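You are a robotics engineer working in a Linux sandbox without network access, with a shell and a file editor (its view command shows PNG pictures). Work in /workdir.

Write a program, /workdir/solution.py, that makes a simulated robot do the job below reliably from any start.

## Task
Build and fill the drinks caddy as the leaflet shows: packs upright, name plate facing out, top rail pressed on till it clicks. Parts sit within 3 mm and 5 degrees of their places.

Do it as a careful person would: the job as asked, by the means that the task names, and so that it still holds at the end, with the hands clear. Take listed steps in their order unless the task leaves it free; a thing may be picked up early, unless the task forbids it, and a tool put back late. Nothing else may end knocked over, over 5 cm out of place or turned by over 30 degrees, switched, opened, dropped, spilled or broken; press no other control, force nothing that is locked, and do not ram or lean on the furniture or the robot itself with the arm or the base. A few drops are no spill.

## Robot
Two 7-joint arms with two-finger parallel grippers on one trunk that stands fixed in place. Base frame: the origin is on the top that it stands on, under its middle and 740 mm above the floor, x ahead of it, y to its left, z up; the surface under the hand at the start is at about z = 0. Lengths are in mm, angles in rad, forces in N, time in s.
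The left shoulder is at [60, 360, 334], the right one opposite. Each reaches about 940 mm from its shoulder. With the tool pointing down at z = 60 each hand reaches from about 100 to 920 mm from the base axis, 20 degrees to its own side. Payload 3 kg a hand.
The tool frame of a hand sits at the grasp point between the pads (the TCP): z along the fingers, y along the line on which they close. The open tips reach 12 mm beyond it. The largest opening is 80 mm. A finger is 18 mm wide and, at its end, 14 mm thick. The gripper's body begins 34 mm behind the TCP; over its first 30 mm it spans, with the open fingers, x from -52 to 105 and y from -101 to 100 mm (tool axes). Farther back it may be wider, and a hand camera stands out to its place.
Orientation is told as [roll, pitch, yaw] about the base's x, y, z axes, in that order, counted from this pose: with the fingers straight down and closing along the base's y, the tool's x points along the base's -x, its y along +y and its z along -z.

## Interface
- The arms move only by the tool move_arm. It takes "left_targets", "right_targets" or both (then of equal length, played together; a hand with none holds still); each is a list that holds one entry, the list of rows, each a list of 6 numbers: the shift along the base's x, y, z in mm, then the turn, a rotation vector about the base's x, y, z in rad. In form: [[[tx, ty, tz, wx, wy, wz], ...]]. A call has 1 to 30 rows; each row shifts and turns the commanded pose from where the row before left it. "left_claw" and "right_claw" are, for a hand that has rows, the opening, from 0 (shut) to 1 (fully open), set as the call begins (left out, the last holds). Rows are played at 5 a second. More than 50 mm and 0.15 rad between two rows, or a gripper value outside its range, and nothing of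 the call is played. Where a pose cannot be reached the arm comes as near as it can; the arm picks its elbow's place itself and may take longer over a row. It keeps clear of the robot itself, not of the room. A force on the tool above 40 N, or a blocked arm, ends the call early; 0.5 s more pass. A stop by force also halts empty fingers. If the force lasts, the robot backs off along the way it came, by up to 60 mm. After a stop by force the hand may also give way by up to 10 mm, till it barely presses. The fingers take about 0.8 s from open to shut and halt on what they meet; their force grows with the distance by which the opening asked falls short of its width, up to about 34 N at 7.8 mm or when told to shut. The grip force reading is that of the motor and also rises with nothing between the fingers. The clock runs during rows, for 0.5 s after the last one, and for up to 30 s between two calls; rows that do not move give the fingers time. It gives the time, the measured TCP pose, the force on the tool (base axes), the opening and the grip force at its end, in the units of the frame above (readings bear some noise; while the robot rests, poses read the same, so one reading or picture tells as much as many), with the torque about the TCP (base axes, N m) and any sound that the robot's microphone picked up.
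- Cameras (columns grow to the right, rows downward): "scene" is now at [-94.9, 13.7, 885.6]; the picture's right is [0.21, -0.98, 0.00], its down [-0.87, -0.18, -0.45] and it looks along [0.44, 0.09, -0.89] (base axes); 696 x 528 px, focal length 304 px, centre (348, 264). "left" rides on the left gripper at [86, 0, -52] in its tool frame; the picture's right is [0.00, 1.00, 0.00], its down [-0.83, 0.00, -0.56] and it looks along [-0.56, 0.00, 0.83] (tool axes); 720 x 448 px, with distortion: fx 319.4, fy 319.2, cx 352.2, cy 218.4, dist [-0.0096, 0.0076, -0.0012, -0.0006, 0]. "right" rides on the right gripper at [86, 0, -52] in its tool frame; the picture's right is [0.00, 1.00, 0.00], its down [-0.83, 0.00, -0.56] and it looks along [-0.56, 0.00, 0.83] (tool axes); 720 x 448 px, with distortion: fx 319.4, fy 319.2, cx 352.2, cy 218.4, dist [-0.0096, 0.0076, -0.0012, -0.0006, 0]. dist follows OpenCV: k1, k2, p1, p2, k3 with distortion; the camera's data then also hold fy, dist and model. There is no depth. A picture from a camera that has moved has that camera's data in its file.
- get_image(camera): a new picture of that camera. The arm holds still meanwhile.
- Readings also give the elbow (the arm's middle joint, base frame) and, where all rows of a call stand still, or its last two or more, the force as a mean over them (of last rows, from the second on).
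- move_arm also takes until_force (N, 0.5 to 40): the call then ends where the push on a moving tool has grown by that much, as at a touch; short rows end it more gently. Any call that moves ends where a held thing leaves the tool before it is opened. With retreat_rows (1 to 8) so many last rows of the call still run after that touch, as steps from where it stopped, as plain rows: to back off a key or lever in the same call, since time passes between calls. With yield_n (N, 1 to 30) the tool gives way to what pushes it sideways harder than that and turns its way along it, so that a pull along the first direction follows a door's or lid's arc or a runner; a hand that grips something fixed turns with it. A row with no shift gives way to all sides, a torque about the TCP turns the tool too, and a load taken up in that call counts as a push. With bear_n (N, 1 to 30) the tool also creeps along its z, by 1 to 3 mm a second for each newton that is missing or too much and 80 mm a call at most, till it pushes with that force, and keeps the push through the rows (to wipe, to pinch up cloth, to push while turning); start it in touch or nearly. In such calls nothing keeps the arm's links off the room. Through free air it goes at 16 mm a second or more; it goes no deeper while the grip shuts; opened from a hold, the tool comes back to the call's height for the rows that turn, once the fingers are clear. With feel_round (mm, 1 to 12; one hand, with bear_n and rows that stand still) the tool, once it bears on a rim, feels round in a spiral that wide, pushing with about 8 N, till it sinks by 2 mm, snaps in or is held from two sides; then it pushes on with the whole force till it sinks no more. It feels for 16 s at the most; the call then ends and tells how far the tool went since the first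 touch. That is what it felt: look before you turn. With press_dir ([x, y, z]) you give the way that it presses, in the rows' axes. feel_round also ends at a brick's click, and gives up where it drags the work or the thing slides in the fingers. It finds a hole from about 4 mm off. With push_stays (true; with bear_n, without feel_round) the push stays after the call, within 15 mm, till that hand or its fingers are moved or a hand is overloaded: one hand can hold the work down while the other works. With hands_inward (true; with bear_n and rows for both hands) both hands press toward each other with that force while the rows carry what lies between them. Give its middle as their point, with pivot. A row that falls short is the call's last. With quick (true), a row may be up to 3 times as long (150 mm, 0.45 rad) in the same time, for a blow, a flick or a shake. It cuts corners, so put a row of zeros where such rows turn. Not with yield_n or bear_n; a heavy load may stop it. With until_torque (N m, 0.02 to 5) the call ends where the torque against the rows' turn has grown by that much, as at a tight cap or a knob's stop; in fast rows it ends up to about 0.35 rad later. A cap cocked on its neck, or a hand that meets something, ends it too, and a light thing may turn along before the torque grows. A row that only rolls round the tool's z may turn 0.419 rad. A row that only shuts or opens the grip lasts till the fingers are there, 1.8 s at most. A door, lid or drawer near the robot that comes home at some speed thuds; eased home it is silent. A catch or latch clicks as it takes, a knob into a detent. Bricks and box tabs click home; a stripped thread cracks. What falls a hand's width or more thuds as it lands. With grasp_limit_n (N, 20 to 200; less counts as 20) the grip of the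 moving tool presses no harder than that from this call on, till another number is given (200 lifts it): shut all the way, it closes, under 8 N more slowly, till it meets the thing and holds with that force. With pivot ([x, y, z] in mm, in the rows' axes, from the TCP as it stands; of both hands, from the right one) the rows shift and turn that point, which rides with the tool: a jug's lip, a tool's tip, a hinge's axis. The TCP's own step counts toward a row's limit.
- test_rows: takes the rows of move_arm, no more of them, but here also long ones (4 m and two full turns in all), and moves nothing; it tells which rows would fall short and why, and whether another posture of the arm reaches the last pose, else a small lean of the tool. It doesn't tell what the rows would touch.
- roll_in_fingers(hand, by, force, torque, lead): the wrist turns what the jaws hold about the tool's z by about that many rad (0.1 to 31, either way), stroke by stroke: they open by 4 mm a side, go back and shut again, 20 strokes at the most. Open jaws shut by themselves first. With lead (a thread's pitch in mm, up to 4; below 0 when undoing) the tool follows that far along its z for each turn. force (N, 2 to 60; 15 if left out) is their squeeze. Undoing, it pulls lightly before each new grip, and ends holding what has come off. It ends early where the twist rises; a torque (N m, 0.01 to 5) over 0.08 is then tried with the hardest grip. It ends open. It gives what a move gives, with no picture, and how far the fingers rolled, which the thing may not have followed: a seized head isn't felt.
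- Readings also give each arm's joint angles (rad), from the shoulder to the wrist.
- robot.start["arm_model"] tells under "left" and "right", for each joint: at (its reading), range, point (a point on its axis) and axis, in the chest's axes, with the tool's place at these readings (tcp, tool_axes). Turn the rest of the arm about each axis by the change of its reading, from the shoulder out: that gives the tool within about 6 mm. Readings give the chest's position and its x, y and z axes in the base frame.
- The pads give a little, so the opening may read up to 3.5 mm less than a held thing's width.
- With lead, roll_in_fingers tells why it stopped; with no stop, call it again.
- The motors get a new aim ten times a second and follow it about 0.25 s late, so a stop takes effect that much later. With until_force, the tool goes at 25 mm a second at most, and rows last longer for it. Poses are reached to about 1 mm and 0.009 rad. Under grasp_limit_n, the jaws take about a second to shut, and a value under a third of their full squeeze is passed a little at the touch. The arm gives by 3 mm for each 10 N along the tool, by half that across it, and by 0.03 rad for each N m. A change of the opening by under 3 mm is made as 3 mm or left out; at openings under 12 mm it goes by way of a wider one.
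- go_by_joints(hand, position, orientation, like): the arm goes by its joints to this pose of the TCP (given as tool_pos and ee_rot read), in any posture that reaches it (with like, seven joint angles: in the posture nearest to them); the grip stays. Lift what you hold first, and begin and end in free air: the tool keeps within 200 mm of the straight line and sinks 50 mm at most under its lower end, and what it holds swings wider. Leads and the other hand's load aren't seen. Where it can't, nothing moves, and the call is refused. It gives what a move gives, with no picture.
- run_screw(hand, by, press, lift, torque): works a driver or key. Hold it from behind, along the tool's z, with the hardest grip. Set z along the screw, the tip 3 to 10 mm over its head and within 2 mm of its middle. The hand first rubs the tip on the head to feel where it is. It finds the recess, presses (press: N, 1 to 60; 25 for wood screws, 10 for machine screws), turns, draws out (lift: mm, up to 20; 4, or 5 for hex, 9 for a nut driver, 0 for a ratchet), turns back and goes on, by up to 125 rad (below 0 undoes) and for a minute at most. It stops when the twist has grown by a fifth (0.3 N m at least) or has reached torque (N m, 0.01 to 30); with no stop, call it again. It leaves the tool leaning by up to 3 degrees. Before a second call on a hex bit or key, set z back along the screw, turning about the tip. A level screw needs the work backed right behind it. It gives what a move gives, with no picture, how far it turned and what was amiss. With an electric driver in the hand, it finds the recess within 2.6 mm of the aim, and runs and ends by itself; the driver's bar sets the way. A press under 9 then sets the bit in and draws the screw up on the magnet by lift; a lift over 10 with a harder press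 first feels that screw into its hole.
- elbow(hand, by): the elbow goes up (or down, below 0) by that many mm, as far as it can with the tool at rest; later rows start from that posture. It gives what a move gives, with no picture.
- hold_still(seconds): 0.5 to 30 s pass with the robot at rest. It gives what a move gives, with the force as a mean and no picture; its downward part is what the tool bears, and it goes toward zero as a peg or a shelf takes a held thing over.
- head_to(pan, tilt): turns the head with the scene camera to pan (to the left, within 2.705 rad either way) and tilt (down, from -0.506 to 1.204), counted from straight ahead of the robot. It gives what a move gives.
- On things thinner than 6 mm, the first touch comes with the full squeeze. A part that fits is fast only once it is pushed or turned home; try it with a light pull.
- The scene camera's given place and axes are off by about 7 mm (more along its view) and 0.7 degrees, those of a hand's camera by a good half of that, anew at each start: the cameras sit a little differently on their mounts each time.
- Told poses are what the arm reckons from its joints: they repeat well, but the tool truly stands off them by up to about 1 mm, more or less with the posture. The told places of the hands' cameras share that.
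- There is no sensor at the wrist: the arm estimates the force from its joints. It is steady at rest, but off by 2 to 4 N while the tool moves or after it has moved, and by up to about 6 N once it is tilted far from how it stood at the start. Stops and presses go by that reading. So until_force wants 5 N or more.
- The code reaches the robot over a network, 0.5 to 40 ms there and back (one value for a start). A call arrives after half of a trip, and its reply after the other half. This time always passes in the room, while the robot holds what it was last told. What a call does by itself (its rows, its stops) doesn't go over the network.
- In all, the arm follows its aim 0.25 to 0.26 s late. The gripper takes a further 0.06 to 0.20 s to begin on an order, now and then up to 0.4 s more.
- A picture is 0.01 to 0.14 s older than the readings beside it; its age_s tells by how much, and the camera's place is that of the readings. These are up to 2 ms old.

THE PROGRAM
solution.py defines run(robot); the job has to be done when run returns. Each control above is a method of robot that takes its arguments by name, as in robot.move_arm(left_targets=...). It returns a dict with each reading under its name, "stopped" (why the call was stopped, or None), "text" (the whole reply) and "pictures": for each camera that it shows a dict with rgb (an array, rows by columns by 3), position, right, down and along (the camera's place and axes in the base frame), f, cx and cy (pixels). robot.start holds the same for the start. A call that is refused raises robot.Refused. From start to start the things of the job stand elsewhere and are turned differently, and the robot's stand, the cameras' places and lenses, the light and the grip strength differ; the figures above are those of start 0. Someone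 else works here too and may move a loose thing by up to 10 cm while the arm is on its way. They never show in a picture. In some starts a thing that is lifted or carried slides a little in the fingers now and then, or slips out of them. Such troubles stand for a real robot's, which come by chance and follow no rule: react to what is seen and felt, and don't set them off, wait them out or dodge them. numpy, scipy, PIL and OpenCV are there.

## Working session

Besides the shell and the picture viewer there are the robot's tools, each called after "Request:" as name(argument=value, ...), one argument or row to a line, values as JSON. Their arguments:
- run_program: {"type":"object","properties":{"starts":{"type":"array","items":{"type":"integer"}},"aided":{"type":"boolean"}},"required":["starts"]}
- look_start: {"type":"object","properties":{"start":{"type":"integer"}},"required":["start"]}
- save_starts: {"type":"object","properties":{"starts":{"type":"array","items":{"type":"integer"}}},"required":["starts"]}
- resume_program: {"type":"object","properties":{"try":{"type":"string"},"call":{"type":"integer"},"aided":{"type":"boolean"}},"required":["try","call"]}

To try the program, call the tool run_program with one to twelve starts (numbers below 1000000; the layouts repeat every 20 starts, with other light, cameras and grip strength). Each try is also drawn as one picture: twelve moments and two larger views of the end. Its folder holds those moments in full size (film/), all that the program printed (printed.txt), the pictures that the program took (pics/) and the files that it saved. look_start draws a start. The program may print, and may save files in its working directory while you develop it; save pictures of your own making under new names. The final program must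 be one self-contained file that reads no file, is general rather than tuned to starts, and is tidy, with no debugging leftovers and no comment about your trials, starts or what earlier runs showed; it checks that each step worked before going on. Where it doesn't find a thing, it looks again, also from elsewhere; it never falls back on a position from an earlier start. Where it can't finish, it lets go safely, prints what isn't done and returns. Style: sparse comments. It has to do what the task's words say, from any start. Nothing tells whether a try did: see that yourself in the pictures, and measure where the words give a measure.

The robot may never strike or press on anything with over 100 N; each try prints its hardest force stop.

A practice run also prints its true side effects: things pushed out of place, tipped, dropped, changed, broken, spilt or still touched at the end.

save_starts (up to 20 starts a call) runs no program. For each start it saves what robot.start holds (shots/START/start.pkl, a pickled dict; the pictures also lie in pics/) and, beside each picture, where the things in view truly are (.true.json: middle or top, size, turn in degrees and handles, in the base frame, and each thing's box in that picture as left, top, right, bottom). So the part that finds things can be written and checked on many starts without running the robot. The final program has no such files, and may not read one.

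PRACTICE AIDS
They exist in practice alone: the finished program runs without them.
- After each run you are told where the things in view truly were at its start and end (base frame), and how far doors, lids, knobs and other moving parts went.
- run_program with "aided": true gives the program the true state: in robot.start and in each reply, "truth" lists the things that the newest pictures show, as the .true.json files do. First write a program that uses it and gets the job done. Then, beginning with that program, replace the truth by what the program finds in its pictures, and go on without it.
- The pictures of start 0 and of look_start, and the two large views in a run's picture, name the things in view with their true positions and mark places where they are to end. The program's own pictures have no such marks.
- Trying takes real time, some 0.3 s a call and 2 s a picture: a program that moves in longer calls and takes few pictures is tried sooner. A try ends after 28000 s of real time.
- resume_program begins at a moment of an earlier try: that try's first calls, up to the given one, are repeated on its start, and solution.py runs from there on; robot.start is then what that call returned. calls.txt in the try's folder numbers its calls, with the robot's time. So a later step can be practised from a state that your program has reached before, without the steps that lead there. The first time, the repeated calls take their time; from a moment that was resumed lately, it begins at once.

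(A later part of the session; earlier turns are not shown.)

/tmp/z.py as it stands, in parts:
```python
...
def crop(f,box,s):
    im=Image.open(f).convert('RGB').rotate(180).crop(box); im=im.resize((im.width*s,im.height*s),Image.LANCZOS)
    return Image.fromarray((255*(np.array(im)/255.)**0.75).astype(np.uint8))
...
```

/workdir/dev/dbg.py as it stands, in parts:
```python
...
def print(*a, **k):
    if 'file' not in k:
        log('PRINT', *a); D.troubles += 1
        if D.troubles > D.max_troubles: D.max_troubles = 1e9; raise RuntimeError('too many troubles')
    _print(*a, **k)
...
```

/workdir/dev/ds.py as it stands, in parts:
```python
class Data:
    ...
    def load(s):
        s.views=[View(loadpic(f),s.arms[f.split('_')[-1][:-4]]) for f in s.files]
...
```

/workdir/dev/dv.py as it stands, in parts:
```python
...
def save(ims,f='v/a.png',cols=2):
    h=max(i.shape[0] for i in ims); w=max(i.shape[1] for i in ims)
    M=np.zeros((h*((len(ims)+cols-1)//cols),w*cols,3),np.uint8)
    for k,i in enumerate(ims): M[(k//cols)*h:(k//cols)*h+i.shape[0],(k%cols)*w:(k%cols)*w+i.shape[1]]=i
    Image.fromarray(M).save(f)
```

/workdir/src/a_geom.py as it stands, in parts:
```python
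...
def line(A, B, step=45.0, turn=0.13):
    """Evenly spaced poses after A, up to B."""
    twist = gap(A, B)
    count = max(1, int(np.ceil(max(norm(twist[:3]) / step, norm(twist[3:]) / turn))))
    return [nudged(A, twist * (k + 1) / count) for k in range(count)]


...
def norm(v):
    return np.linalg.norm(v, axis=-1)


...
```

```bash
cd /workdir && cat src/c_vision.py src/d_search.py
```

```text
# ---------------------------------------------------------------- fitting shapes to pictures

PIXEL_NOISE, BLUR_NOISE, SURFACE_NOISE = 0.7, 0.5, 0.12
POSE_NOISE = np.array([0.4, 0.4, 0.4, 0.001, 0.001, 0.001])
MOUNT_NOISE = np.array([3, 3, 4, 0.007, 0.007, 0.007])
RESTING = np.array([8, 8, 0.7, 0.003, 0.003, 0.1])
ANYHOW = np.array([8, 8, 6, 0.1, 0.1, 0.1])


def camera_pose(picture):
    axes = np.array([picture[k] for k in ("right", "down", "along")]).T
    return pose(picture["position"], Rotation.from_matrix(axes).as_matrix())


class View:
    """One picture of a hand camera, with the tool's pose when it was taken."""

    def __init__(self, picture, arm):
        self.arm, self.rgb = arm, picture["rgb"].astype(np.float32)
        self.told = camera_pose(picture)
        self.tool = self.told @ inv(arm.mount)
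        self.f = np.array([picture["f"], picture.get("fy", picture["f"])])
        self.centre = np.array([picture["cx"], picture["cy"]])
        self.dist = np.array(picture.get("dist", np.zeros(5)), float)
        self.size = np.array(self.rgb.shape[1::-1])
        self.fingers = [(Shape(finger_boxes(arm.width) + GROW * (0.5 + arm.doubt)), self.tool)]

    @property
    def camera(self):
        return self.told @ self.arm.mount_error

    def project(self, points):
        c = apply(inv(self.camera), points)
        z = np.maximum(c[..., 2], 1.0)
        x, y = c[..., 0] / z, c[..., 1] / z
        r = np.minimum(x * x + y * y, 3.0)
        k1, k2, p1, p2 = self.dist[:4]
        g = 1 + r * (k1 + r * k2)
        uv = np.stack([x * g + 2 * p1 * x * y + p2 * (r + 2 * x * x),
                       y * g + 2 * p2 * x * y + p1 * (r + 2 * y * y)], -1)
        return np.where(c[..., 2:] > 10, uv * self.f + self.centre, -1e3)

    def sample(self, uv):
        grid = uv.reshape(len(uv), -1, 2).astype(np.float32)
        return cv2.remap(self.rgb, grid, None, cv2.INTER_LINEAR, borderMode=cv2.BORDER_REPLICATE).reshape(uv.shape[:-1] + (3,))

    def frames(self, uv):
        return ((uv > 4) & (uv < self.size - 5)).all(-1)

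    def open_at(self, uv):
        """Which pixels show something else than the fingers."""
        free = np.ones(self.rgb.shape[:2], np.uint8)
        for low, high in self.fingers[0][0].boxes + GROW:
            corners = self.project(apply(self.tool, np.where(CORNERS > 0, high, low)))
            cv2.fillConvexPoly(free, cv2.convexHull(corners.astype(np.int32)), 0)
        column, row = np.moveaxis(np.clip(uv, 0, self.size - 1).astype(int), -1, 0)
        return free[row, column] * self.frames(uv)

    def sees(self, points, screens=()):
        """Which points lie in the picture and behind neither the fingers nor a (shape, pose) of screens."""
        ok = self.frames(self.project(points))
        for shape, T in [*self.fingers, *screens]:
            back = inv(T)
            ok[ok] = ~hidden(apply(back, self.camera[:3, 3]), apply(back, points[ok]), shape.boxes - GROW * 0.6)
        return ok


class Edges:
    """Contrast profiles across the visible edges of a shape, in one view."""
    STEP = 0.5

    def __init__(self, view, shape, T, reach, screens=()):
        R, camera = T[:3, :3], view.camera
        e = shape.outline(apply(inv(T), camera[:3, 3]))
        a, b = apply(T, e[:, :3]), apply(T, e[:, 3:6])
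        ray = camera[:3, 3] - (a + b) / 2
        ray /= norm(ray)[:, None]
        facing = np.stack([(ray * (e[:, k:k + 3] @ R.T)).sum(1) for k in (6, 9)], 1)
        along = view.project(b) - view.project(a)
        ok = (facing.max(1) > 0.05) & (norm(along) > 2.5)
        ok &= view.sees(np.vstack([a, b]), [(shape, T), *screens]).reshape(2, -1).all(0)
        self.view, self.index, self.count = view, np.flatnonzero(ok), ok.sum()
        if not self.count:
            return
        e, a, b, along, facing = e[ok], a[ok], b[ok], along[ok], facing[ok]
        self.points, self.weight = (a + b) / 2, np.minimum(norm(along), 20) / 20
        runs = np.abs(e[:, 3:6] - e[:, :3]).argmax(1)
        totals = np.bincount(runs, self.weight)
        self.share = self.weight * np.minimum(np.sqrt(totals.max() / totals[runs]), 4)
        normal = along[:, ::-1] * (1, -1) / norm(along)[:, None]
        c = apply(inv(camera), self.points)
        slope = normal * view.f / c[:, 2:]
        self.slope = np.c_[slope, -(slope * c[:, :2]).sum(1) / c[:, 2]] @ camera[:3, :3].T

        self.half = int(reach / self.STEP) + 2
        offsets = np.arange(-self.half - 2, self.half + 3) * self.STEP
        spots = view.project(a[:, None] + (b - a)[:, None] * np.linspace(0.05, 0.95, 9)[:, None])
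        colour = view.sample(spots[:, :, None] + normal[:, None, None] * offsets[:, None]).mean(1)
        change = (colour[:, 4:] + colour[:, 3:-1] - colour[:, 1:-3] - colour[:, :-4]) / 3
        change /= colour.mean(2, keepdims=True).mean(1, keepdims=True) + 12
        grey = change.mean(2)
        tint = norm(change - grey[..., None])
        outward = np.array([(self.slope * (e[:, k:k + 3] @ R.T)).sum(1) for k in (6, 9)])
        self.outward, self.bulge = np.sign(outward).mean(0), outward.sum(0)
        sign = (-e[:, 12] * np.sign(outward[1]) * (facing[:, 0] > 0.05))[:, None]
        grey = np.where(sign == 0, grey, np.maximum(grey * sign, 0))
        self.contrast = np.hypot(grey, np.where(sign == 0, 1.0, 0.5) * tint)
        self.response = self.contrast ** 2 / (self.contrast ** 2 + 0.04 ** 2)
        self.crest = self.response * (self.contrast / (cv2.dilate(self.contrast, np.ones((1, 9))) + 1e-6)) ** 2

    def jacobian(self, origin):
        return np.c_[self.slope, np.cross(self.points - origin, self.slope)]

    def score(self, origin, twists, slack):
        """Summed edge evidence, within slack pixels, with the shape moved by each twist."""
        crest = cv2.GaussianBlur(cv2.dilate(self.crest, np.ones((1, 2 * int(slack) + 1))), (0, 1), slack + 0.3)
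        k = np.rint(twists @ self.jacobian(origin).T / self.STEP).astype(int)
        return crest[np.arange(self.count), np.clip(k + self.half, 0, 2 * self.half)] @ self.share

    def match(self, spread):
        """Offset in pixels to the likeliest contrast peak of each edge, and that peak's response."""
        c = self.contrast
        at = np.arange(1 - self.half, self.half) * self.STEP
        peak = (c[:, 1:-1] >= c[:, :-2]) & (c[:, 1:-1] > c[:, 2:])
        merit = peak * np.sqrt(c[:, 1:-1]) * np.exp(-0.5 * (at / spread) ** 2)
        k, rows = merit.argmax(1), np.arange(self.count)
        lo, mid, hi = c[rows, k], c[rows, k + 1], c[rows, k + 2]
        fine = np.clip(0.5 * (lo - hi) / np.minimum(lo - 2 * mid + hi, -1e-9), -0.5, 0.5)
        return at[k] + fine * self.STEP, self.response[rows, k + 1] * peak[rows, k]

    def equations(self, origin, spread):
        """Normal equations for the shape's twist about origin, allowing for a blurred outline and the told pose's error."""
        offset, response = self.match(spread)
        w = np.sqrt(self.weight * self.share) * response * np.maximum(1 - (offset / (2 * spread)) ** 2, 0) ** 2 / PIXEL_NOISE ** 2
        J = self.jacobian(origin)
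        N, noise = np.c_[J, self.outward, self.bulge], np.r_[POSE_NOISE, BLUR_NOISE, SURFACE_NOISE]
        shared = (J.T * w) @ N @ np.linalg.inv((N.T * w) @ N + np.diag(noise ** -2.0))
        K = (J.T - shared @ N.T) * w
        return K @ J, K @ offset


def edges_in(views, shape, T, reach, screens=()):
    return [edges for edges in (Edges(view, shape, T, reach, screens) for view in views) if edges.count > 2]


def support(views, shape, T, screens=(), swell=0):
    """The share of the shape's visible edges that the pictures bear out, with its outline up to swell steps off."""
    found, total = edges_in(views, shape, T, 3, screens), 0
    for e in found:
        crest = cv2.dilate(e.crest, np.ones((1, 3)))
        total += max(crest[np.arange(e.count), e.half + (k * e.outward).astype(int)] @ e.share for k in range(-swell, swell + 1))
    return total / (sum(e.share.sum() for e in found) + 1.5)


def snap(views, shape, T, spans, screens=(), axes=np.eye(3)):
    """T moved to where the edges agree best, within spans (a twist's six limits, in axes)."""
    spans, turn = np.array(spans, float), np.kron(np.eye(2), axes)
    found = edges_in(views, shape, T, 0, screens)
    if not found:
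        return T
    pace = np.abs(np.vstack([edges.jacobian(T[:3, 3]) for edges in found]) @ turn)
    found = edges_in(views, shape, T, np.percentile(pace @ spans, 90) + 3, screens)
    pace = np.percentile(pace, 95, axis=0)
    slack = 0.8
    while np.prod(2 * np.ceil(spans * pace / slack) + 1) > 4000:
        slack *= 1.15
    counts = np.ceil(spans * pace / slack)
    cell, best = spans / np.maximum(counts, 1), np.zeros((1, 6))
    while True:
        grid = np.stack(np.meshgrid(*[np.arange(-n, n + 1) for n in counts]), -1).reshape(-1, 6)
        twists = np.unique((best[:, None] + grid * cell).reshape(-1, 6).round(6), axis=0)
        score = sum(edges.score(T[:3, 3], twists @ turn.T, slack) for edges in found)
        score *= 1 - 0.04 * norm(twists / (spans + 1e-9)) ** 2
        best = twists[np.argsort(-score)[:max(8, 2000 // 3 ** np.count_nonzero(spans))]]
        if slack < 1:
            return nudged(T, turn @ best[0])
        slack, cell, counts = slack / 2, cell / 2, np.minimum(counts, 1)


def fit(views, shape, T, sigmas=RESTING, screens=(), spreads=(2, 1.3, 1), prior=None, axes=np.eye(3)):
    """The pose that suits the edges best; sigmas (in axes) tell how far it may lie from the prior."""
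    prior = T if prior is None else prior
    turn = np.kron(np.eye(2), axes)
    stiffness = turn @ np.diag(np.asarray(sigmas) ** -2.0) @ turn.T
    for spread in spreads:
        H, g = stiffness.copy(), stiffness @ gap(T, prior)
        for edges in edges_in(views, shape, T, 2 * spread + 1, screens):
            h, pull = edges.equations(T[:3, 3], spread)
            H, g = H + h, g + pull
        T = nudged(T, np.linalg.solve(H, g))
    return T


def calibrate(arm, views, thing):
    """Finds how the hand's camera truly sits, together with the pose of a resting thing."""
    shape, prior = thing.shape, thing.T
    stiffness = np.r_[MOUNT_NOISE, RESTING] ** -2.0
    for spans in ((16, 16, 12, 0, 0, 0.04), (7, 7, 5, 0, 0, 0.02), (4, 4, 3, 0, 0, 0.01), None, None, None):
        H, g = np.diag(stiffness), stiffness * np.r_[gap(arm.mount_error, np.eye(4)), gap(thing.T, prior)]
        for view in views:
            T = thing.T
            if spans:
                T = fit([view], shape, snap([view], shape, T, spans), (5, 5, 5, 0.01, 0.01, 0.02))
            if support([view], shape, T) < 0.45:
                continue
            h, pull = Edges(view, shape, T, 3).equations(T[:3, 3], 1)
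            R, arm_of_turn = view.camera[:3, :3], T[:3, 3] - view.camera[:3, 3]
            A = np.c_[-np.kron(np.eye(2), R), np.eye(6)]
            A[:3, 3:6] = -np.cross(R.T, arm_of_turn).T
            H, g = H + A.T @ h @ A, g + A.T @ (pull + h @ gap(thing.T, T))
        step = np.linalg.solve(H, g)
        arm.mount_error = arm.mount_error @ pose(step[:3], rot(step[3:6]))
        thing.T = nudged(thing.T, step[6:])


def pad_offset(views, width):
    """Where the middle between the pads shows in the tool's axes. The mean of the views blurs all else away."""
    blend, pads = copy.copy(views[0]), pads_shape(width)
    blend.rgb, blend.fingers = np.mean([view.rgb for view in views], 0), []
    T = fit([blend], pads, snap([blend], pads, blend.tool, (3, 3, 3, 0, 0, 0)), (3, 3, 3, 0.002, 0.002, 0.002))
    return (inv(blend.tool) @ T)[:3, 3] * (support([blend], pads, T) > 0.5)


# ---------------------------------------------------------------- searching the pictures

DIRECTIONS = 24


def ridges(rgb):
    """For each direction, counted from down the rows, how clearly an edge runs that way at each pixel."""
    image = cv2.GaussianBlur(np.log(rgb + 12), (0, 0), 0.7)
    gx, gy = (cv2.Sobel(image, cv2.CV_32F, *order) / 8 for order in ((0, 1), (1, 0)))
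    xx, xy, yy = (cv2.blur((a * b).mean(2), (2, 2)) for a, b in ((gx, gx), (gx, gy), (gy, gy)))
    scale = 1 / (0.5 * (xx + yy) + 0.5 * cv2.dilate(xx + yy, np.ones((3, 3))) + 0.03 ** 2)
    return [np.maximum(((yy - xx) * float(np.cos(angle)) - 2 * xy * float(np.sin(angle))) * scale, 0) ** 2
            for angle in np.arange(DIRECTIONS) * 2 * PI / DIRECTIONS]


class Level:
    """What the views agree to see in one level plane: edge strength by direction, on a grid."""

    def __init__(self, views, z, region, step, blur=3):
        self.z, self.step = z, step
        self.xs, self.ys = (np.arange(lo, hi, step) for lo, hi in region)
        grid = np.stack(np.meshgrid(self.xs, self.ys, [z], indexing="ij"), -1)[:, :, 0]
        self.strength, count = np.zeros((DIRECTIONS,) + grid.shape[:2], np.float32), np.float32(0.7)
        for view in views:
            uv = view.project(grid)
            seen = cv2.erode(view.open_at(uv), np.ones((3, 3)))
            self.strength += [cv2.dilate(ridge * seen, np.ones((blur, blur))) for ridge in ridges(view.sample(uv))]
            count = count + seen
        self.strength /= count

    def match(self, lines, yaws):
        """For each grid point, how well an outline (rows of middle and direction) fits there at best, and its yaw."""
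        lengthwise = np.abs(lines[:, 2 + np.abs(lines[:, 2:]).sum(0).argmax()]) > 0.5
        weights = np.where(lengthwise, 0.7 / lengthwise.sum(), 0.3 / (~lengthwise).sum()).astype(np.float32)
        pad = int(norm(lines[:, :2]).max() / self.step) + 2
        padded = np.pad(self.strength, ((0, 0), (pad, pad), (pad, pad)))
        rows, columns = self.strength.shape[1:]
        best, turned = np.zeros((2, rows, columns), np.float32)
        for yaw in yaws:
            R = rot(EZ * yaw)[:2, :2]
            offsets = np.rint(lines[:, :2] @ R.T / self.step).astype(int) + pad
            kinds = np.rint((np.arctan2(lines[:, 3], lines[:, 2]) + yaw) / PI * DIRECTIONS).astype(int)
            score = np.zeros_like(best)
            for (i, j), k, weight in zip(offsets, kinds % DIRECTIONS, weights):
                score += weight * padded[k, i:i + rows, j:j + columns]
            turned[score > best] = yaw
            best = np.maximum(best, score)
        return best, turned

    def peaks(self, score, turned, count, half):
        """The best places, at most two within each outline of these half sizes."""
        size = 2 * int(4 / self.step) + 1
        i, j = np.nonzero((score >= cv2.dilate(score, np.ones((size, size)))) & (score > 0))
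        found = []
        for k in np.argsort(-score[i, j])[:30 * count]:
            T = flat(self.xs[i[k]], self.ys[j[k]], self.z, turned[i[k], j[k]])
            if sum((np.abs(apply(inv(other), T[:3, 3])[:2]) < half + 4).all() for other in found) < 2:
                found.append(T)
            if len(found) == count:
                break
        return found


def top_outline(shape, R=np.eye(3)):
    """For a shape resting with axes R: the edges of its upper face, and the heights of that face and of its foot."""
    a, b = shape.edges[:, :3] @ R.T, shape.edges[:, 3:6] @ R.T
    middle = (shape.lo + shape.hi) / 2 @ R.T
    level = np.abs(a[:, 2] - b[:, 2]) < 0.1
    top = a[level, 2].max()
    upper = level & (a[:, 2] > top - 0.5)
    lines = np.c_[((a + b) / 2 - middle)[upper, :2], ((b - a) / norm(b - a)[:, None])[upper, :2]]
    return lines, pose((-middle[0], -middle[1], -top), R), top - (np.array([shape.lo, shape.hi]) @ R[2]).min()


def candidates(views, shape, floor, region, count, R=np.eye(3), step=1.5, yaws=(0, PI), blur=3):
    """Poses where the shape may rest on the floor height, the likeliest first."""
    lines, below, height = top_outline(shape, R)
    reach = norm(lines[:, :2]).max()
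    level = Level(views, floor + height, np.array(region) + (-reach, reach), step, blur)
    score, turned = level.match(lines[::len(lines) // 80 + 1], np.arange(*yaws, blur * step / reach))
    return [T @ below for T in level.peaks(score, turned, count, np.abs(lines[:, :2]).max(0))]


def likeness(view, strength, edges, poses):
    """For each pose, the summed strength along the edges that face the camera, and their number."""
    R, ray = poses[:, :3, :3].transpose(0, 2, 1), poses[:, None, :3, 3] - view.camera[:3, 3]
    a, b = (edges[:, k:k + 3] @ R + poses[:, None, :3, 3] for k in (0, 3))
    eye = -ray @ poses[:, :3, :3]
    facing = np.minimum(*(((edges[:, :3] - eye) * edges[:, k:k + 3]).sum(2) for k in (6, 9))) < 0
    a, b = view.project(a), view.project(b)
    kind = np.rint(np.arctan2(*np.moveaxis(b - a, -1, 0)) / PI * DIRECTIONS).astype(int) % DIRECTIONS
    column, row = np.moveaxis(np.clip((a + b) / 2, 0, view.size - 1).astype(int), -1, 0)
    value = strength[kind, row, column] * (facing & view.frames((a + b) / 2))
    return np.array([value.sum(1), (value != 0).sum(1)])


def hunt(views, shape, poses, sway, count, axes=np.eye(3)):
    """The poses that suit the edges best, found by letting the better of many poses stray, less in each round."""
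    random, middle = np.random.default_rng(0), pose((shape.lo + shape.hi) / 2)
    found, turn = [np.array(ridges(view.rgb)) for view in views], np.kron(np.eye(2), axes)
    for slack in (6, 4, 3, 2, 1):
        edges, total = shape.edges[::len(shape.edges) // (40 + 240 // slack) + 1], 0
        for view, strength in zip(views, found):
            strength = np.array([cv2.blur(cv2.dilate(ridge, np.ones((slack + 1,) * 2)), (slack,) * 2) for ridge in strength])
            strength -= np.array([cv2.blur(ridge, (41, 41)) for ridge in strength]) + 0.05
            total += np.hstack([likeness(view, strength, edges, poses[k:k + 2000]) for k in range(0, len(poses), 2000)])
        poses = distinct(shape, poses[np.argsort(-total[0] / np.sqrt(total[1] + 10))[:3000]], 100 if slack > 1 else count)
        if slack > 1:
            twists = random.normal(size=(100, len(poses), 6)) * sway * slack / 6 @ turn.T
            twists[0] = 0
            poses = (twisted(poses @ middle, twists) @ inv(middle)).reshape(-1, 4, 4)
    return poses


def distinct(shape, poses, count, apart=4.0):
    """The first poses that each put the shape's corners somewhere else."""
    corners = np.where(CORNERS > 0, shape.hi, shape.lo) @ poses[:, :3, :3].transpose(0, 2, 1) + poses[:, None, :3, 3]
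    kept, left = [], np.ones(len(poses), bool)
    while left.any() and len(kept) < count:
        kept.append(left.argmax())
        left &= norm(corners - corners[kept[-1]]).max(1) > apart
    return poses[kept]


def overlaps(shape, T, others, by=2.0):
    return any(separation(solids(shape.boxes, T), solids(other.boxes, at), 1) < -by for other, at in others)


def polish(views, shape, T, screens, may_lean):
    """The pose near T that the pictures bear out best, after its support."""
    T = fit(views, shape, snap(views, shape, T, (3, 3, 1.5, 0, 0, 0.02), screens), RESTING, screens)
    score = support(views, shape, T, screens)
    if may_lean and score > 0.35:
        turn = 18 / np.max(shape.hi - shape.lo)
        leant = fit(views, shape, snap(views, shape, T, (3, 3, 3, turn, turn, turn), screens), ANYHOW, screens)
        if support(views, shape, leant, screens) > score + 0.05:
            return support(views, shape, leant, screens), leant
    return score, T


def search(views, shape, region, count, floors, rests, screens):
    """Up to count poses where the pictures show the shape, apart from the screens and each other, after their supports."""
    rough = [fit(views, shape, T, spreads=(3, 2, 1.3, 1)) for floor in floors for R in rests
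             for T in candidates(views, shape, floor, region, 2 * count + 2, R)]
    solid = [screen for screen in screens if screen[0] is not BASE]
    kept = []
    for T in sorted(rough, key=lambda T: -support(views, shape, T)):
        if len(kept) < count and not overlaps(shape, T, solid + kept):
            kept.append((shape, T))
    found = [polish(views, shape, T, [*screens, *kept[:k], *kept[k + 1:]], len(rests) > 1) for k, (_, T) in enumerate(kept)]
    found.sort(key=lambda item: -item[0])
    return [(score, T) for k, (score, T) in enumerate(found)
            if not overlaps(shape, T, [*screens, *((shape, better) for _, better in found[:k])], 3)]


def patches(views, shape, T, axis, side, screens):
    """One face of a block as each view shows it: colours at about 2 mm, which of them are seen, and how squarely."""
    half = (shape.hi - shape.lo) / 2
    spans = [np.linspace(2 - h, h - 2, int(h)) for h in np.delete(half, axis)]
    grid = np.insert(np.stack(np.meshgrid(*spans, indexing="ij"), -1), axis, side * half[axis], -1)
    points = apply(T, grid + shape.lo + half)
    for view in views:
        ray = view.camera[:3, 3] - points.mean((0, 1))
        facing = side * ray @ T[:3, axis] / norm(ray)
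        if facing > 0.25:
            seen = view.sees(points.reshape(-1, 3), screens).reshape(points.shape[:2])
            if seen.mean() > 0.3:
                yield view.sample(view.project(points)), seen, facing


def tint_of(views, T, screens):
    """A pack's colour, as the logarithms of red and of blue over green."""
    total, weight = np.zeros(2), 1e-6
    for axis, side in itertools.product(range(3), (-1, 1)):
        for rgb, seen, facing in patches(views, PACK, T, axis, side, screens):
            w = facing ** 2 * np.sqrt(seen.sum())
            total += w * np.median(np.log((rgb[seen][:, [0, 2]] + 5) / (rgb[seen][:, 1:2] + 5)), 0)
            weight += w
    return total / weight


def uprightness(views, T, screens):
    """Above 0 where the cup that is printed on a pack's wide faces lies in the half that T takes for the lower."""
    votes = []
    for side in (-1, 1):
        for rgb, seen, facing in patches(views, PACK, T, 1, side, screens):
            if seen[3:-3, 14:27].mean() > 0.9:
                grey = np.log(rgb.mean(2) + 8)
                ink = np.abs(grey[9:14].mean(0) - (grey[:2].mean(0) + grey[-2:].mean(0)) / 2)
                lower, upper = ink[13:18].mean(), ink[-18:-13].mean()
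                votes.append(facing * (lower - upper) / (lower + upper + 0.1))
    return sum(votes)


def lettering(views, T, side, screens):
    """How strongly one face of the name plate is printed, or None if no view shows it."""
    marks = []
    for rgb, seen, _ in patches(views, PLATE, T, 1, side, screens):
        if seen[5:-5, 6:13].mean() > 0.8:
            marks.append(np.abs(np.diff(np.log(rgb.mean(2) + 8), axis=0))[5:-5, 6:13].mean())
    return max(marks, default=None)
```

```bash
cd /workdir && cat dev/fake.py dev/dry0.py dev/dry.py dev/om.py dev/rv.py dev/r.sh dev/mk.sh; ls runs/016_start28/pics
```

```text
class FakeRobot:
    class Refused(Exception): pass
    def __init__(s,n):
        s.start=pickle.load(open(f'shots/{n}/start.pkl','rb')); s.state=dict(s.start); s.rows=0
        s.start['truth']=json.load(open(f'shots/{n}/pics/000_scene.true.json'))['things']
    def move_arm(s,**k):
        for h in ('left','right'):
            if h+'_targets' in k:
                T=pose(s.state[h+'_tool_pos'],Rotation.from_euler('xyz',s.state[h+'_ee_rot']).as_matrix()@DOWN)
                for r in k[h+'_targets'][0]:
                    assert norm(np.array(r[:3]))<=50 and norm(np.array(r[3:]))<=.15,r
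                    T=nudged(T,np.array(r)); s.rows+=1
                s.state[h+'_tool_pos']=T[:3,3]; s.state[h+'_ee_rot']=Rotation.from_matrix(T[:3,:3]@DOWN).as_euler('xyz')
        return s.state
    def get_image(s,camera): return s.start
class Dry(Job):
    def survey(s):
        n=s.n; T=json.load(open(f'shots/{n}/pics/000_scene.true.json'))['things']
        sh={'caddy':BASE,'long':SIDE,'thick':MIDDLE,'dark':DIVIDER,'name':PLATE}; nm={'long':'long side','thick':'middle wall','dark':'divider','name':'name plate'}
        for t in T:
            k=t['name'].split()[0]; c=t['centre']; yaw=np.radians(t['yaw'])
            if k=='caddy': s.base.T=flat(c[0],c[1],0,yaw); s.things.append(s.base)
            elif k in sh: s.things.append(Thing(nm[k],sh[k],flat(c[0],c[1],10,yaw+PI/2*(k=='dark'))))
            elif k in TINTS:
                if t['tilt']<10: R=rot(EZ*yaw)
                elif c[2]==23 and t['tilt']==90: R=rot(EZ*(yaw+PI/2*s.alt))@rot(EY*PI/2*s.flip)
                else: R=rot(EZ*yaw)@rot(EX*np.radians(t['tilt'])*(s.flip if t['tilt']>85 else 1))
                s.things.append(Thing(k,PACK,pose(c-R@(0,0,41),R)))
        dy=-100*(n in (2,5,6,18))
        for x,y in ((226,-55),(272,-55),(318,-55),(226,-195),(272,-195)):
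            if min(norm(d.T[:2,3]-(x,y+dy)) for d in s.loose(DIVIDER))>30: s.things.append(Thing('divider',DIVIDER,flat(x,y+dy,10,PI/2)))
        m=s.loose(MIDDLE)[0]
        for k in (70,135):
            U=m.T@flat(0,-k*np.sign(m.T[0,1]),0)
            if min(norm(d.T[:2,3]-U[:2,3]) for d in s.loose(SIDE))>30: s.things.append(Thing('long side',SIDE,U))
        m=s.loose(MIDDLE)[0]; s.things.append(Thing('top rail',RAIL,m.T@flat(0,70*np.sign(m.T[0,1]),0)))
        dy=-100*(n in (2,5,6,18)); s.leaflet.T=leaning(492,180+dy); s.things.append(s.leaflet); s.outlines=s.trays()
        for k,spots in (('orange',[(457,-92),(460,-20),(410,50),(520,-420)]),('coffee',[(463,-125),(500,-380),(450,-400)]),('mint',[(420,-23),(410,50),(520,-420)]),('cocoa',[(396,-165),(500,-380),(450,-400)]),('chai',[(380,-89),(420,-100),(460,-20),(410,50),(520,-420)]),('malt',[(446,-17),(420,40),(500,-380),(450,-400)])):
            if k not in [t.name for t in s.things]:
                for x,y in spots:
                    U=flat(x,y+dy,10,-PI/2)
                    if not overlaps(PACK,U,s.screens(),-1+1e-3): break
                s.things.append(Thing(k,PACK,U))
    def spot(s,*a): return True
    def feel_grasp(s,*a): return 1
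    def hand_over(s,giver,goals):
        th=giver.held; Job.hand_over(s,giver,goals); s.log.append('<H%d,%d>'%(giver.meet,s.other(giver).postures([s.other(giver).T])[1][0]))
    def let_go(s,arm,*a):
        arm.meet=arm.postures([arm.T])[1][0]; Job.let_go(s,arm,*a)
    def close_on(s,thing,grip,away):
        s.robot.w=grip.width; return Job.close_on(s,thing,grip,away)
    def face_plate(s,*a): pass
    def press(s,arm,goal): arm.shift(-EZ*10)
    def check(s,arm,thing,home): thing.home,thing.T=home,s.base.T@home
    def take(s,thing,grip):
        r=Job.take(s,thing,grip); a=thing.T@grip.grasp
        s.log.append('%s%s(%.1f%s;c%.0f)'%(thing.name[:3],'' if grip.arm.side=='right' else '/L',np.arccos(-a[2,2]*.99999),',x%d'%grip.grasp[0,3] if abs(grip.grasp[0,3])>24 else '',grip.cost))
        return r
    def set_down(s,grip):
        s.log.append('>aside' if grip.goal[2,2]>.9 else '>lying'); Job.set_down(s,grip)
    def insert(s,arm,home,i):
        b=s.base.T@home@arm.grasp; s.log.append('>%.1f;%d '%(np.arccos(-b[2,2]*.99999),arm.postures([b])[1][0])); Job.insert(s,arm,home,i)
class FR(FakeRobot):
    def move_arm(s,**k):
        for h in ('left','right'):
            if h+'_claw' in k: s.state[h+'_width']=k[h+'_claw']*80 or s.w-1
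        return FakeRobot.move_arm(s,**k)
Arm.look=lambda s:None

snap=lambda views,shape,T,*a,**k:T
fit=lambda views,shape,T,*a,**k:T
support=lambda *a,**k:1

_route=Job.route
def route(s,arm,target):
    try: return _route(s,arm,target)
    except Trouble:
        poses,q=s.waypoints(arm,[arm.aim,target])
        print('NO WAY',arm.side,arm.held and arm.held.name,arm.aim[:3,3],arm.aim[:3,2],'->',target[:3,3],target[:3,2],'q',q[:2],'room',s.clearance(arm,poses).round(0)[:14]); raise
Job.route=route
for n in eval(os.environ.get('N','range(20)')):
    t0=time.time(); r=FR(n); j=Dry(r); j.n=n; j.log=[]; j.alt=0; j.flip=int(os.environ.get('F',1))
    try: j.work(); j.finish()
    except Trouble as e: print('FAIL',e)
    print(n,'rows',r.rows,'%.0fs'%(time.time()-t0),''.join(j.log),flush=True)
import sys,glob
from PIL import Image, ImageDraw
import argparse
a=argparse.ArgumentParser(); a.add_argument('dir'); a.add_argument('ids',nargs='*'); a.add_argument('-c',type=int,default=2); a.add_argument('-s',type=float,default=1); a.add_argument('-b',default=None)
a=a.parse_args(); ims=[]
for i in a.ids:
    for f in sorted(glob.glob(f'{a.dir}/o{int(i):03d}_*.jpg')):
        im=Image.open(f)
        if a.b: im=im.crop(eval(a.b))
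        im=im.resize((int(im.width*a.s),int(im.height*a.s)),Image.LANCZOS); ImageDraw.Draw(im).text((3,3),f.split('/')[-1],fill=(255,255,0)); ims.append(im)
w,h=ims[0].size; M=Image.new('RGB',(w*a.c,h*((len(ims)+a.c-1)//a.c)))
for i,im in enumerate(ims): M.paste(im,((i%a.c)*w,(i//a.c)*h))
M.save('v/m.png')
import io
SHAPES={k:v for k,v in list(globals().items()) if isinstance(v,Shape)}
class Unpk(pickle.Unpickler):
    def persistent_load(s,k): return None if k in('robot','view') else SHAPES[k]
    def find_class(s,m,n): return (lambda name: globals()[name]) if n=='eval' else super().find_class(m,n)
class Run:
    def __init__(s,d):
        s.d=d; s.V=Unpk(open(d+'/views.pkl','rb')).load(); s.files=[f for f in sorted(glob.glob(d+'/pics/*_[lr]*.png'),key=lambda f:int(os.path.basename(f).split('_')[0])) if '/000_' not in f]
    def view(s,k,late=False):
        v=s.V[k]; a=FakeArm.__new__(FakeArm); a.__dict__.update(v)
        if late:
            w=[x for x in s.V.values() if x['side']==v['side']][-1]; a.mount_error=w['mount_error']; a.doubt=0
        V=View(loadpic(s.files[k-1]),a); V.info=v; return V
    def things(s,k): return [(n,SHAPES[sh] if isinstance(sh,str) else sh,T,home,lost) for n,sh,T,home,lost in s.V[k]['things']]
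    def truth(s,k,name): return [t for t in s.V[k]['truth'] if name in t['name']]
def P(T): return np.r_[T[:3, 3], np.degrees(Rotation.from_matrix(T[:3, :3]).as_euler('xyz'))].round(1)
#!/bin/bash
cd /workdir; cat src/[a-y]_*.py dev/dv.py "$@" > /tmp/_r$$.py; python3 /tmp/_r$$.py; rm /tmp/_r$$.py
#!/bin/bash
cd /workdir; cat src/[a-y]_*.py "$@" > solution.py; python3 -m py_compile solution.py
000_left.json
000_left.png
000_right.json
000_right.png
000_scene.json
000_scene.png
044_right.json
044_right.png
047_right.json
047_right.png
051_left.json
051_left.png
054_left.json
054_left.png
```

```bash
cd /workdir && python3 -c "
from PIL import Image
fs=['044_right','047_right','051_left','054_left']
M=Image.new('RGB',(1440,896))
for i,f in enumerate(fs): M.paste(Image.open('runs/016_start28/pics/%s.png'%f),((i%2)*720,(i//2)*448))
M.save('v/m.png')"; cat dev/dv.py; cat runs/016_start28/printed.txt | tail -20
```

```text
import json,glob,os,sys,pickle,time
from PIL import Image
np.set_printoptions(precision=3,suppress=True,linewidth=170)
class FakeArm:
    def __init__(s,start,hand):
        p=start['pictures'][hand]
        ax=Rotation.from_matrix(np.array([p[k] for k in ('right','down','along')]).T).as_matrix()
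        tool=pose(start[hand+'_tool_pos'],Rotation.from_euler('xyz',start[hand+'_ee_rot']).as_matrix()@np.diag([-1.,1,-1]))
        s.mount=inv(tool)@pose(p['position'],ax); s.mount_error=np.eye(4); s.width=80.; s.doubt=6.; s.name=hand
def loadpic(f):
    d=json.load(open(f.replace('.png','.json'))); d['rgb']=np.array(Image.open(f).convert('RGB')); return d
def getview(run,i,arms,width=80):
    f=glob.glob(f'{run}/pics/{i:03d}_[lr]*.png')[0]; h=f.split('_')[-1][:-4]
    arms[h].width=width
    v=View(loadpic(f),arms[h]); v.file=f; return v
def draw(v,items,scale=2,screens=(),gamma=0.8,crop=None):
    im=(255*(v.rgb/255)**gamma).astype(np.uint8); im=cv2.resize(im,None,fx=scale,fy=scale,interpolation=cv2.INTER_CUBIC)
    for shape,T in items:
        E=Edges(v,shape,T,4,screens)
        if not E.count: continue
        off,r=E.match(1.5); ed=shape.outline(apply(inv(T),v.camera[:3,3]))
        for k,o,rr in zip(E.index,off,r):
            uv=(v.project(apply(T,ed[k,:6].reshape(2,3)))+.5)*scale-.5
            col=(0,255,0) if abs(o)<0.7 and rr>.3 else (255,255,0) if abs(o)<1.5 and rr>.3 else (255,0,0)
            m=uv.mean(0); uv=m+(uv-m)*0.6
            cv2.line(im,tuple((uv[0]*16).astype(int)),tuple((uv[1]*16).astype(int)),col,1,cv2.LINE_AA,4)
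    return np.ascontiguousarray(im[::-1,::-1])
def save(ims,f='v/a.png',cols=2):
    h=max(i.shape[0] for i in ims); w=max(i.shape[1] for i in ims)
    M=np.zeros((h*((len(ims)+cols-1)//cols),w*cols,3),np.uint8)
    for k,i in enumerate(ims): M[(k//cols)*h:(k//cols)*h+i.shape[0],(k%cols)*w:(k%cols)*w+i.shape[1]]=i
    Image.fromarray(M).save(f)
right -49 -0.6 [110.  90.  60.] [-0.22  0.52 -0.83] n 4 | every row is in reach
right -49 -0.8 [110.  90.  60.] [-0.28  0.66 -0.7 ] n 6 | every row is in reach
right -23 0 [120.  66.  60.] [ 0.  0. -1.] n 2 | every row is in reach
right -23 -0.4 [120.  66.  60.] [-0.15  0.36 -0.92] n 3 | every row is in reach
right -23 -0.6 [120.  66.  60.] [-0.22  0.52 -0.83] n 4 | every row is in reach
right -23 -0.8 [120.  66.  60.] [-0.28  0.66 -0.7 ] n 6 | every row is in reach
right 23 0 [138.  24.  60.] [ 0.  0. -1.] n 2 | every row is in reach
right 23 0.2 [138.  24.  60.] [ 0.08 -0.18 -0.98] n 2 | every row is in reach
right 23 -0.4 [138.  24.  60.] [-0.15  0.36 -0.92] n 3 | every row is in reach
right 23 -0.6 [138.  24.  60.] [-0.22  0.52 -0.83] n 4 | every row is in reach
right 23 -0.8 [138.  24.  60.] [-0.28  0.66 -0.7 ] n 6 | every row is in reach
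right 49 0 [148.   0.  60.] [ 0.  0. -1.] n 2 | every row is in reach
right 49 0.2 [148.   0.  60.] [ 0.08 -0.18 -0.98] n 2 | every row is in reach
right 49 -0.4 [148.   0.  60.] [-0.15  0.36 -0.92] n 3 | every row is in reach
right 49 -0.6 [148.   0.  60.] [-0.22  0.52 -0.83] n 4 | every row is in reach
right 49 -0.8 [148.   0.  60.] [-0.28  0.66 -0.7 ] n 6 | every row is in reach
right [ 93.58293794 -78.75642811 247.57412468]
right [150.95907352 -60.17585531 226.75291569]
left [ 95.00065248  79.09315559 247.23620505]
left [113.93810744  64.75109576 247.23620505]
```

View /workdir/v/m.png

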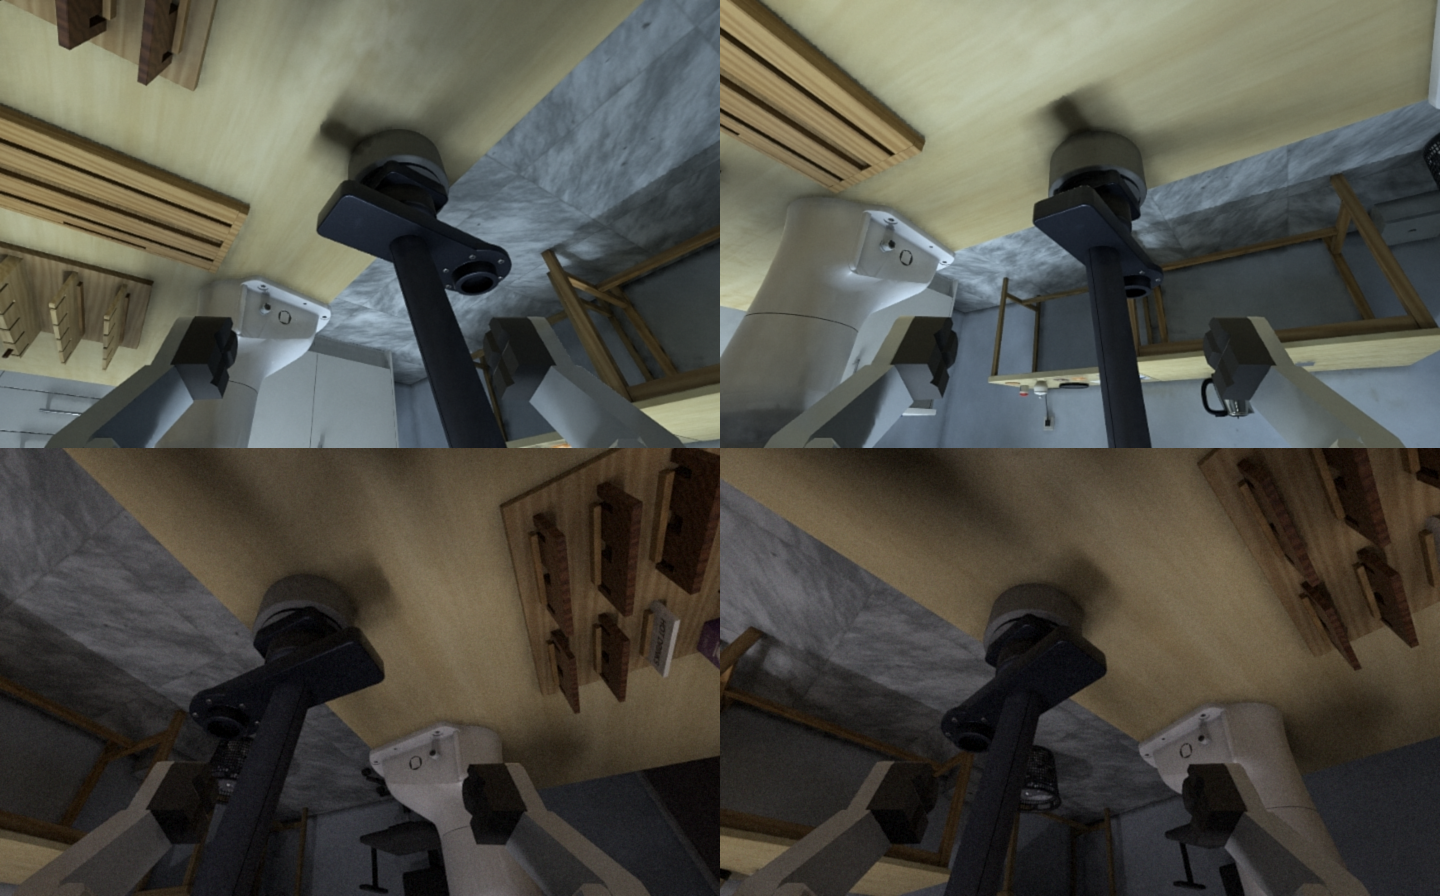

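```bash
cd /workdir && python3 -c "
from PIL import Image, ImageDraw
import numpy as np
fs=[('044_right',(300,160)),('047_right',(295,170)),('051_left',(280,160)),('054_left',(285,160))]
M=Image.new('RGB',(1440,1200))
for i,(f,(x,y)) in enumerate(fs):
    im=Image.open('runs/016_start28/pics/%s.png'%f).convert('RGB').crop((x,y,x+120,y+100)); a=np.array(im)/255.; im=Image.fromarray((255*np.clip(a*1.6,0,1)**.6).astype('uint8')).resize((720,600),Image.BICUBIC)
    d=ImageDraw.Draw(im)
    for k in range(0,120,20): d.text((k*6,0),str(x+k),fill='red'); d.line((k*6,10,k*6,16),fill='red')
    for k in range(0,100,20): d.text((0,k*6),str(y+k),fill='red'); d.line((20,k*6,26,k*6),fill='red')
    M.paste(im,((i%2)*720,(i//2)*600))
M.save('v/m.png')"
```

```text
(no output)
```

View /workdir/v/m.png

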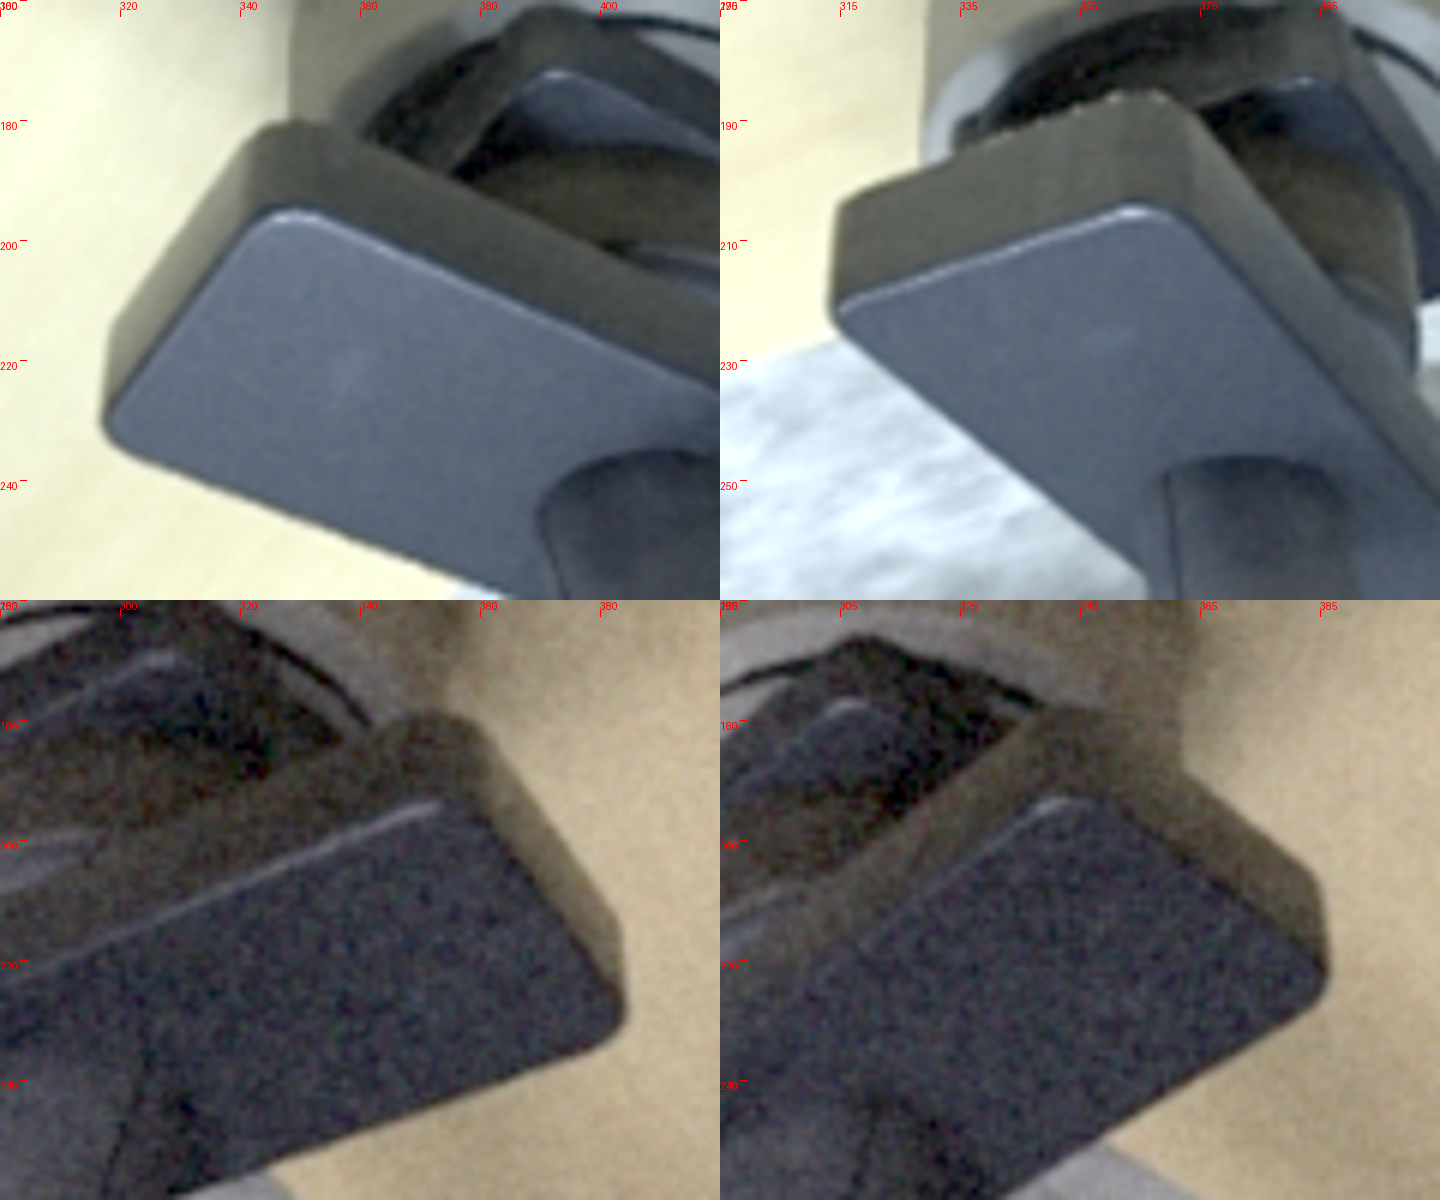

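```bash
cd /workdir && cat > /tmp/t.py <<'E'
import json,numpy as np
fs=['044_right','047_right','051_left','054_left']
A=[(346.2,192.8),(367,203),(387,232.5),(389.2,224.5)];B=[(314.2,233.7),(311.3,222.2),(354.7,191.3),(343.7,190.8)]
def ray(f,uv):
    d=json.load(open('runs/016_start28/pics/%s.json'%f)); r=np.array(d['along'])+np.array(d['right'])*(uv[0]-.5-d['cx'])/d['f']+np.array(d['down'])*(uv[1]-.5-d['cy'])/d['f']; return np.array(d['position']),r/np.linalg.norm(r)
for P in (A,B):
    H=0;g=0
    for f,uv in zip(fs,P):
        p,r=ray(f,uv);M=np.eye(3)-np.outer(r,r);H=H+M;g=g+M@p
    x=np.linalg.solve(H,g);print(x.round(1),[round(np.linalg.norm(np.cross(x-ray(f,uv)[0],ray(f,uv)[1])),1) for f,uv in zip(fs,P)])
    if P is A: p,r=ray(fs[0],(346.5,177.5)); t=(x[:2]-p[:2])@r[:2]/(r[:2]@r[:2]); print('bottom',p+t*r)
E
python3 /tmp/t.py
```

```text
[ 67.4 -25.  102.5] [np.float64(0.1), np.float64(1.4), np.float64(0.9), np.float64(1.1)]
bottom [ 67.45611289 -24.95586859  84.52855747]
[ 67.3  27.2 102.7] [np.float64(1.6), np.float64(2.4), np.float64(0.6), np.float64(0.7)]
```

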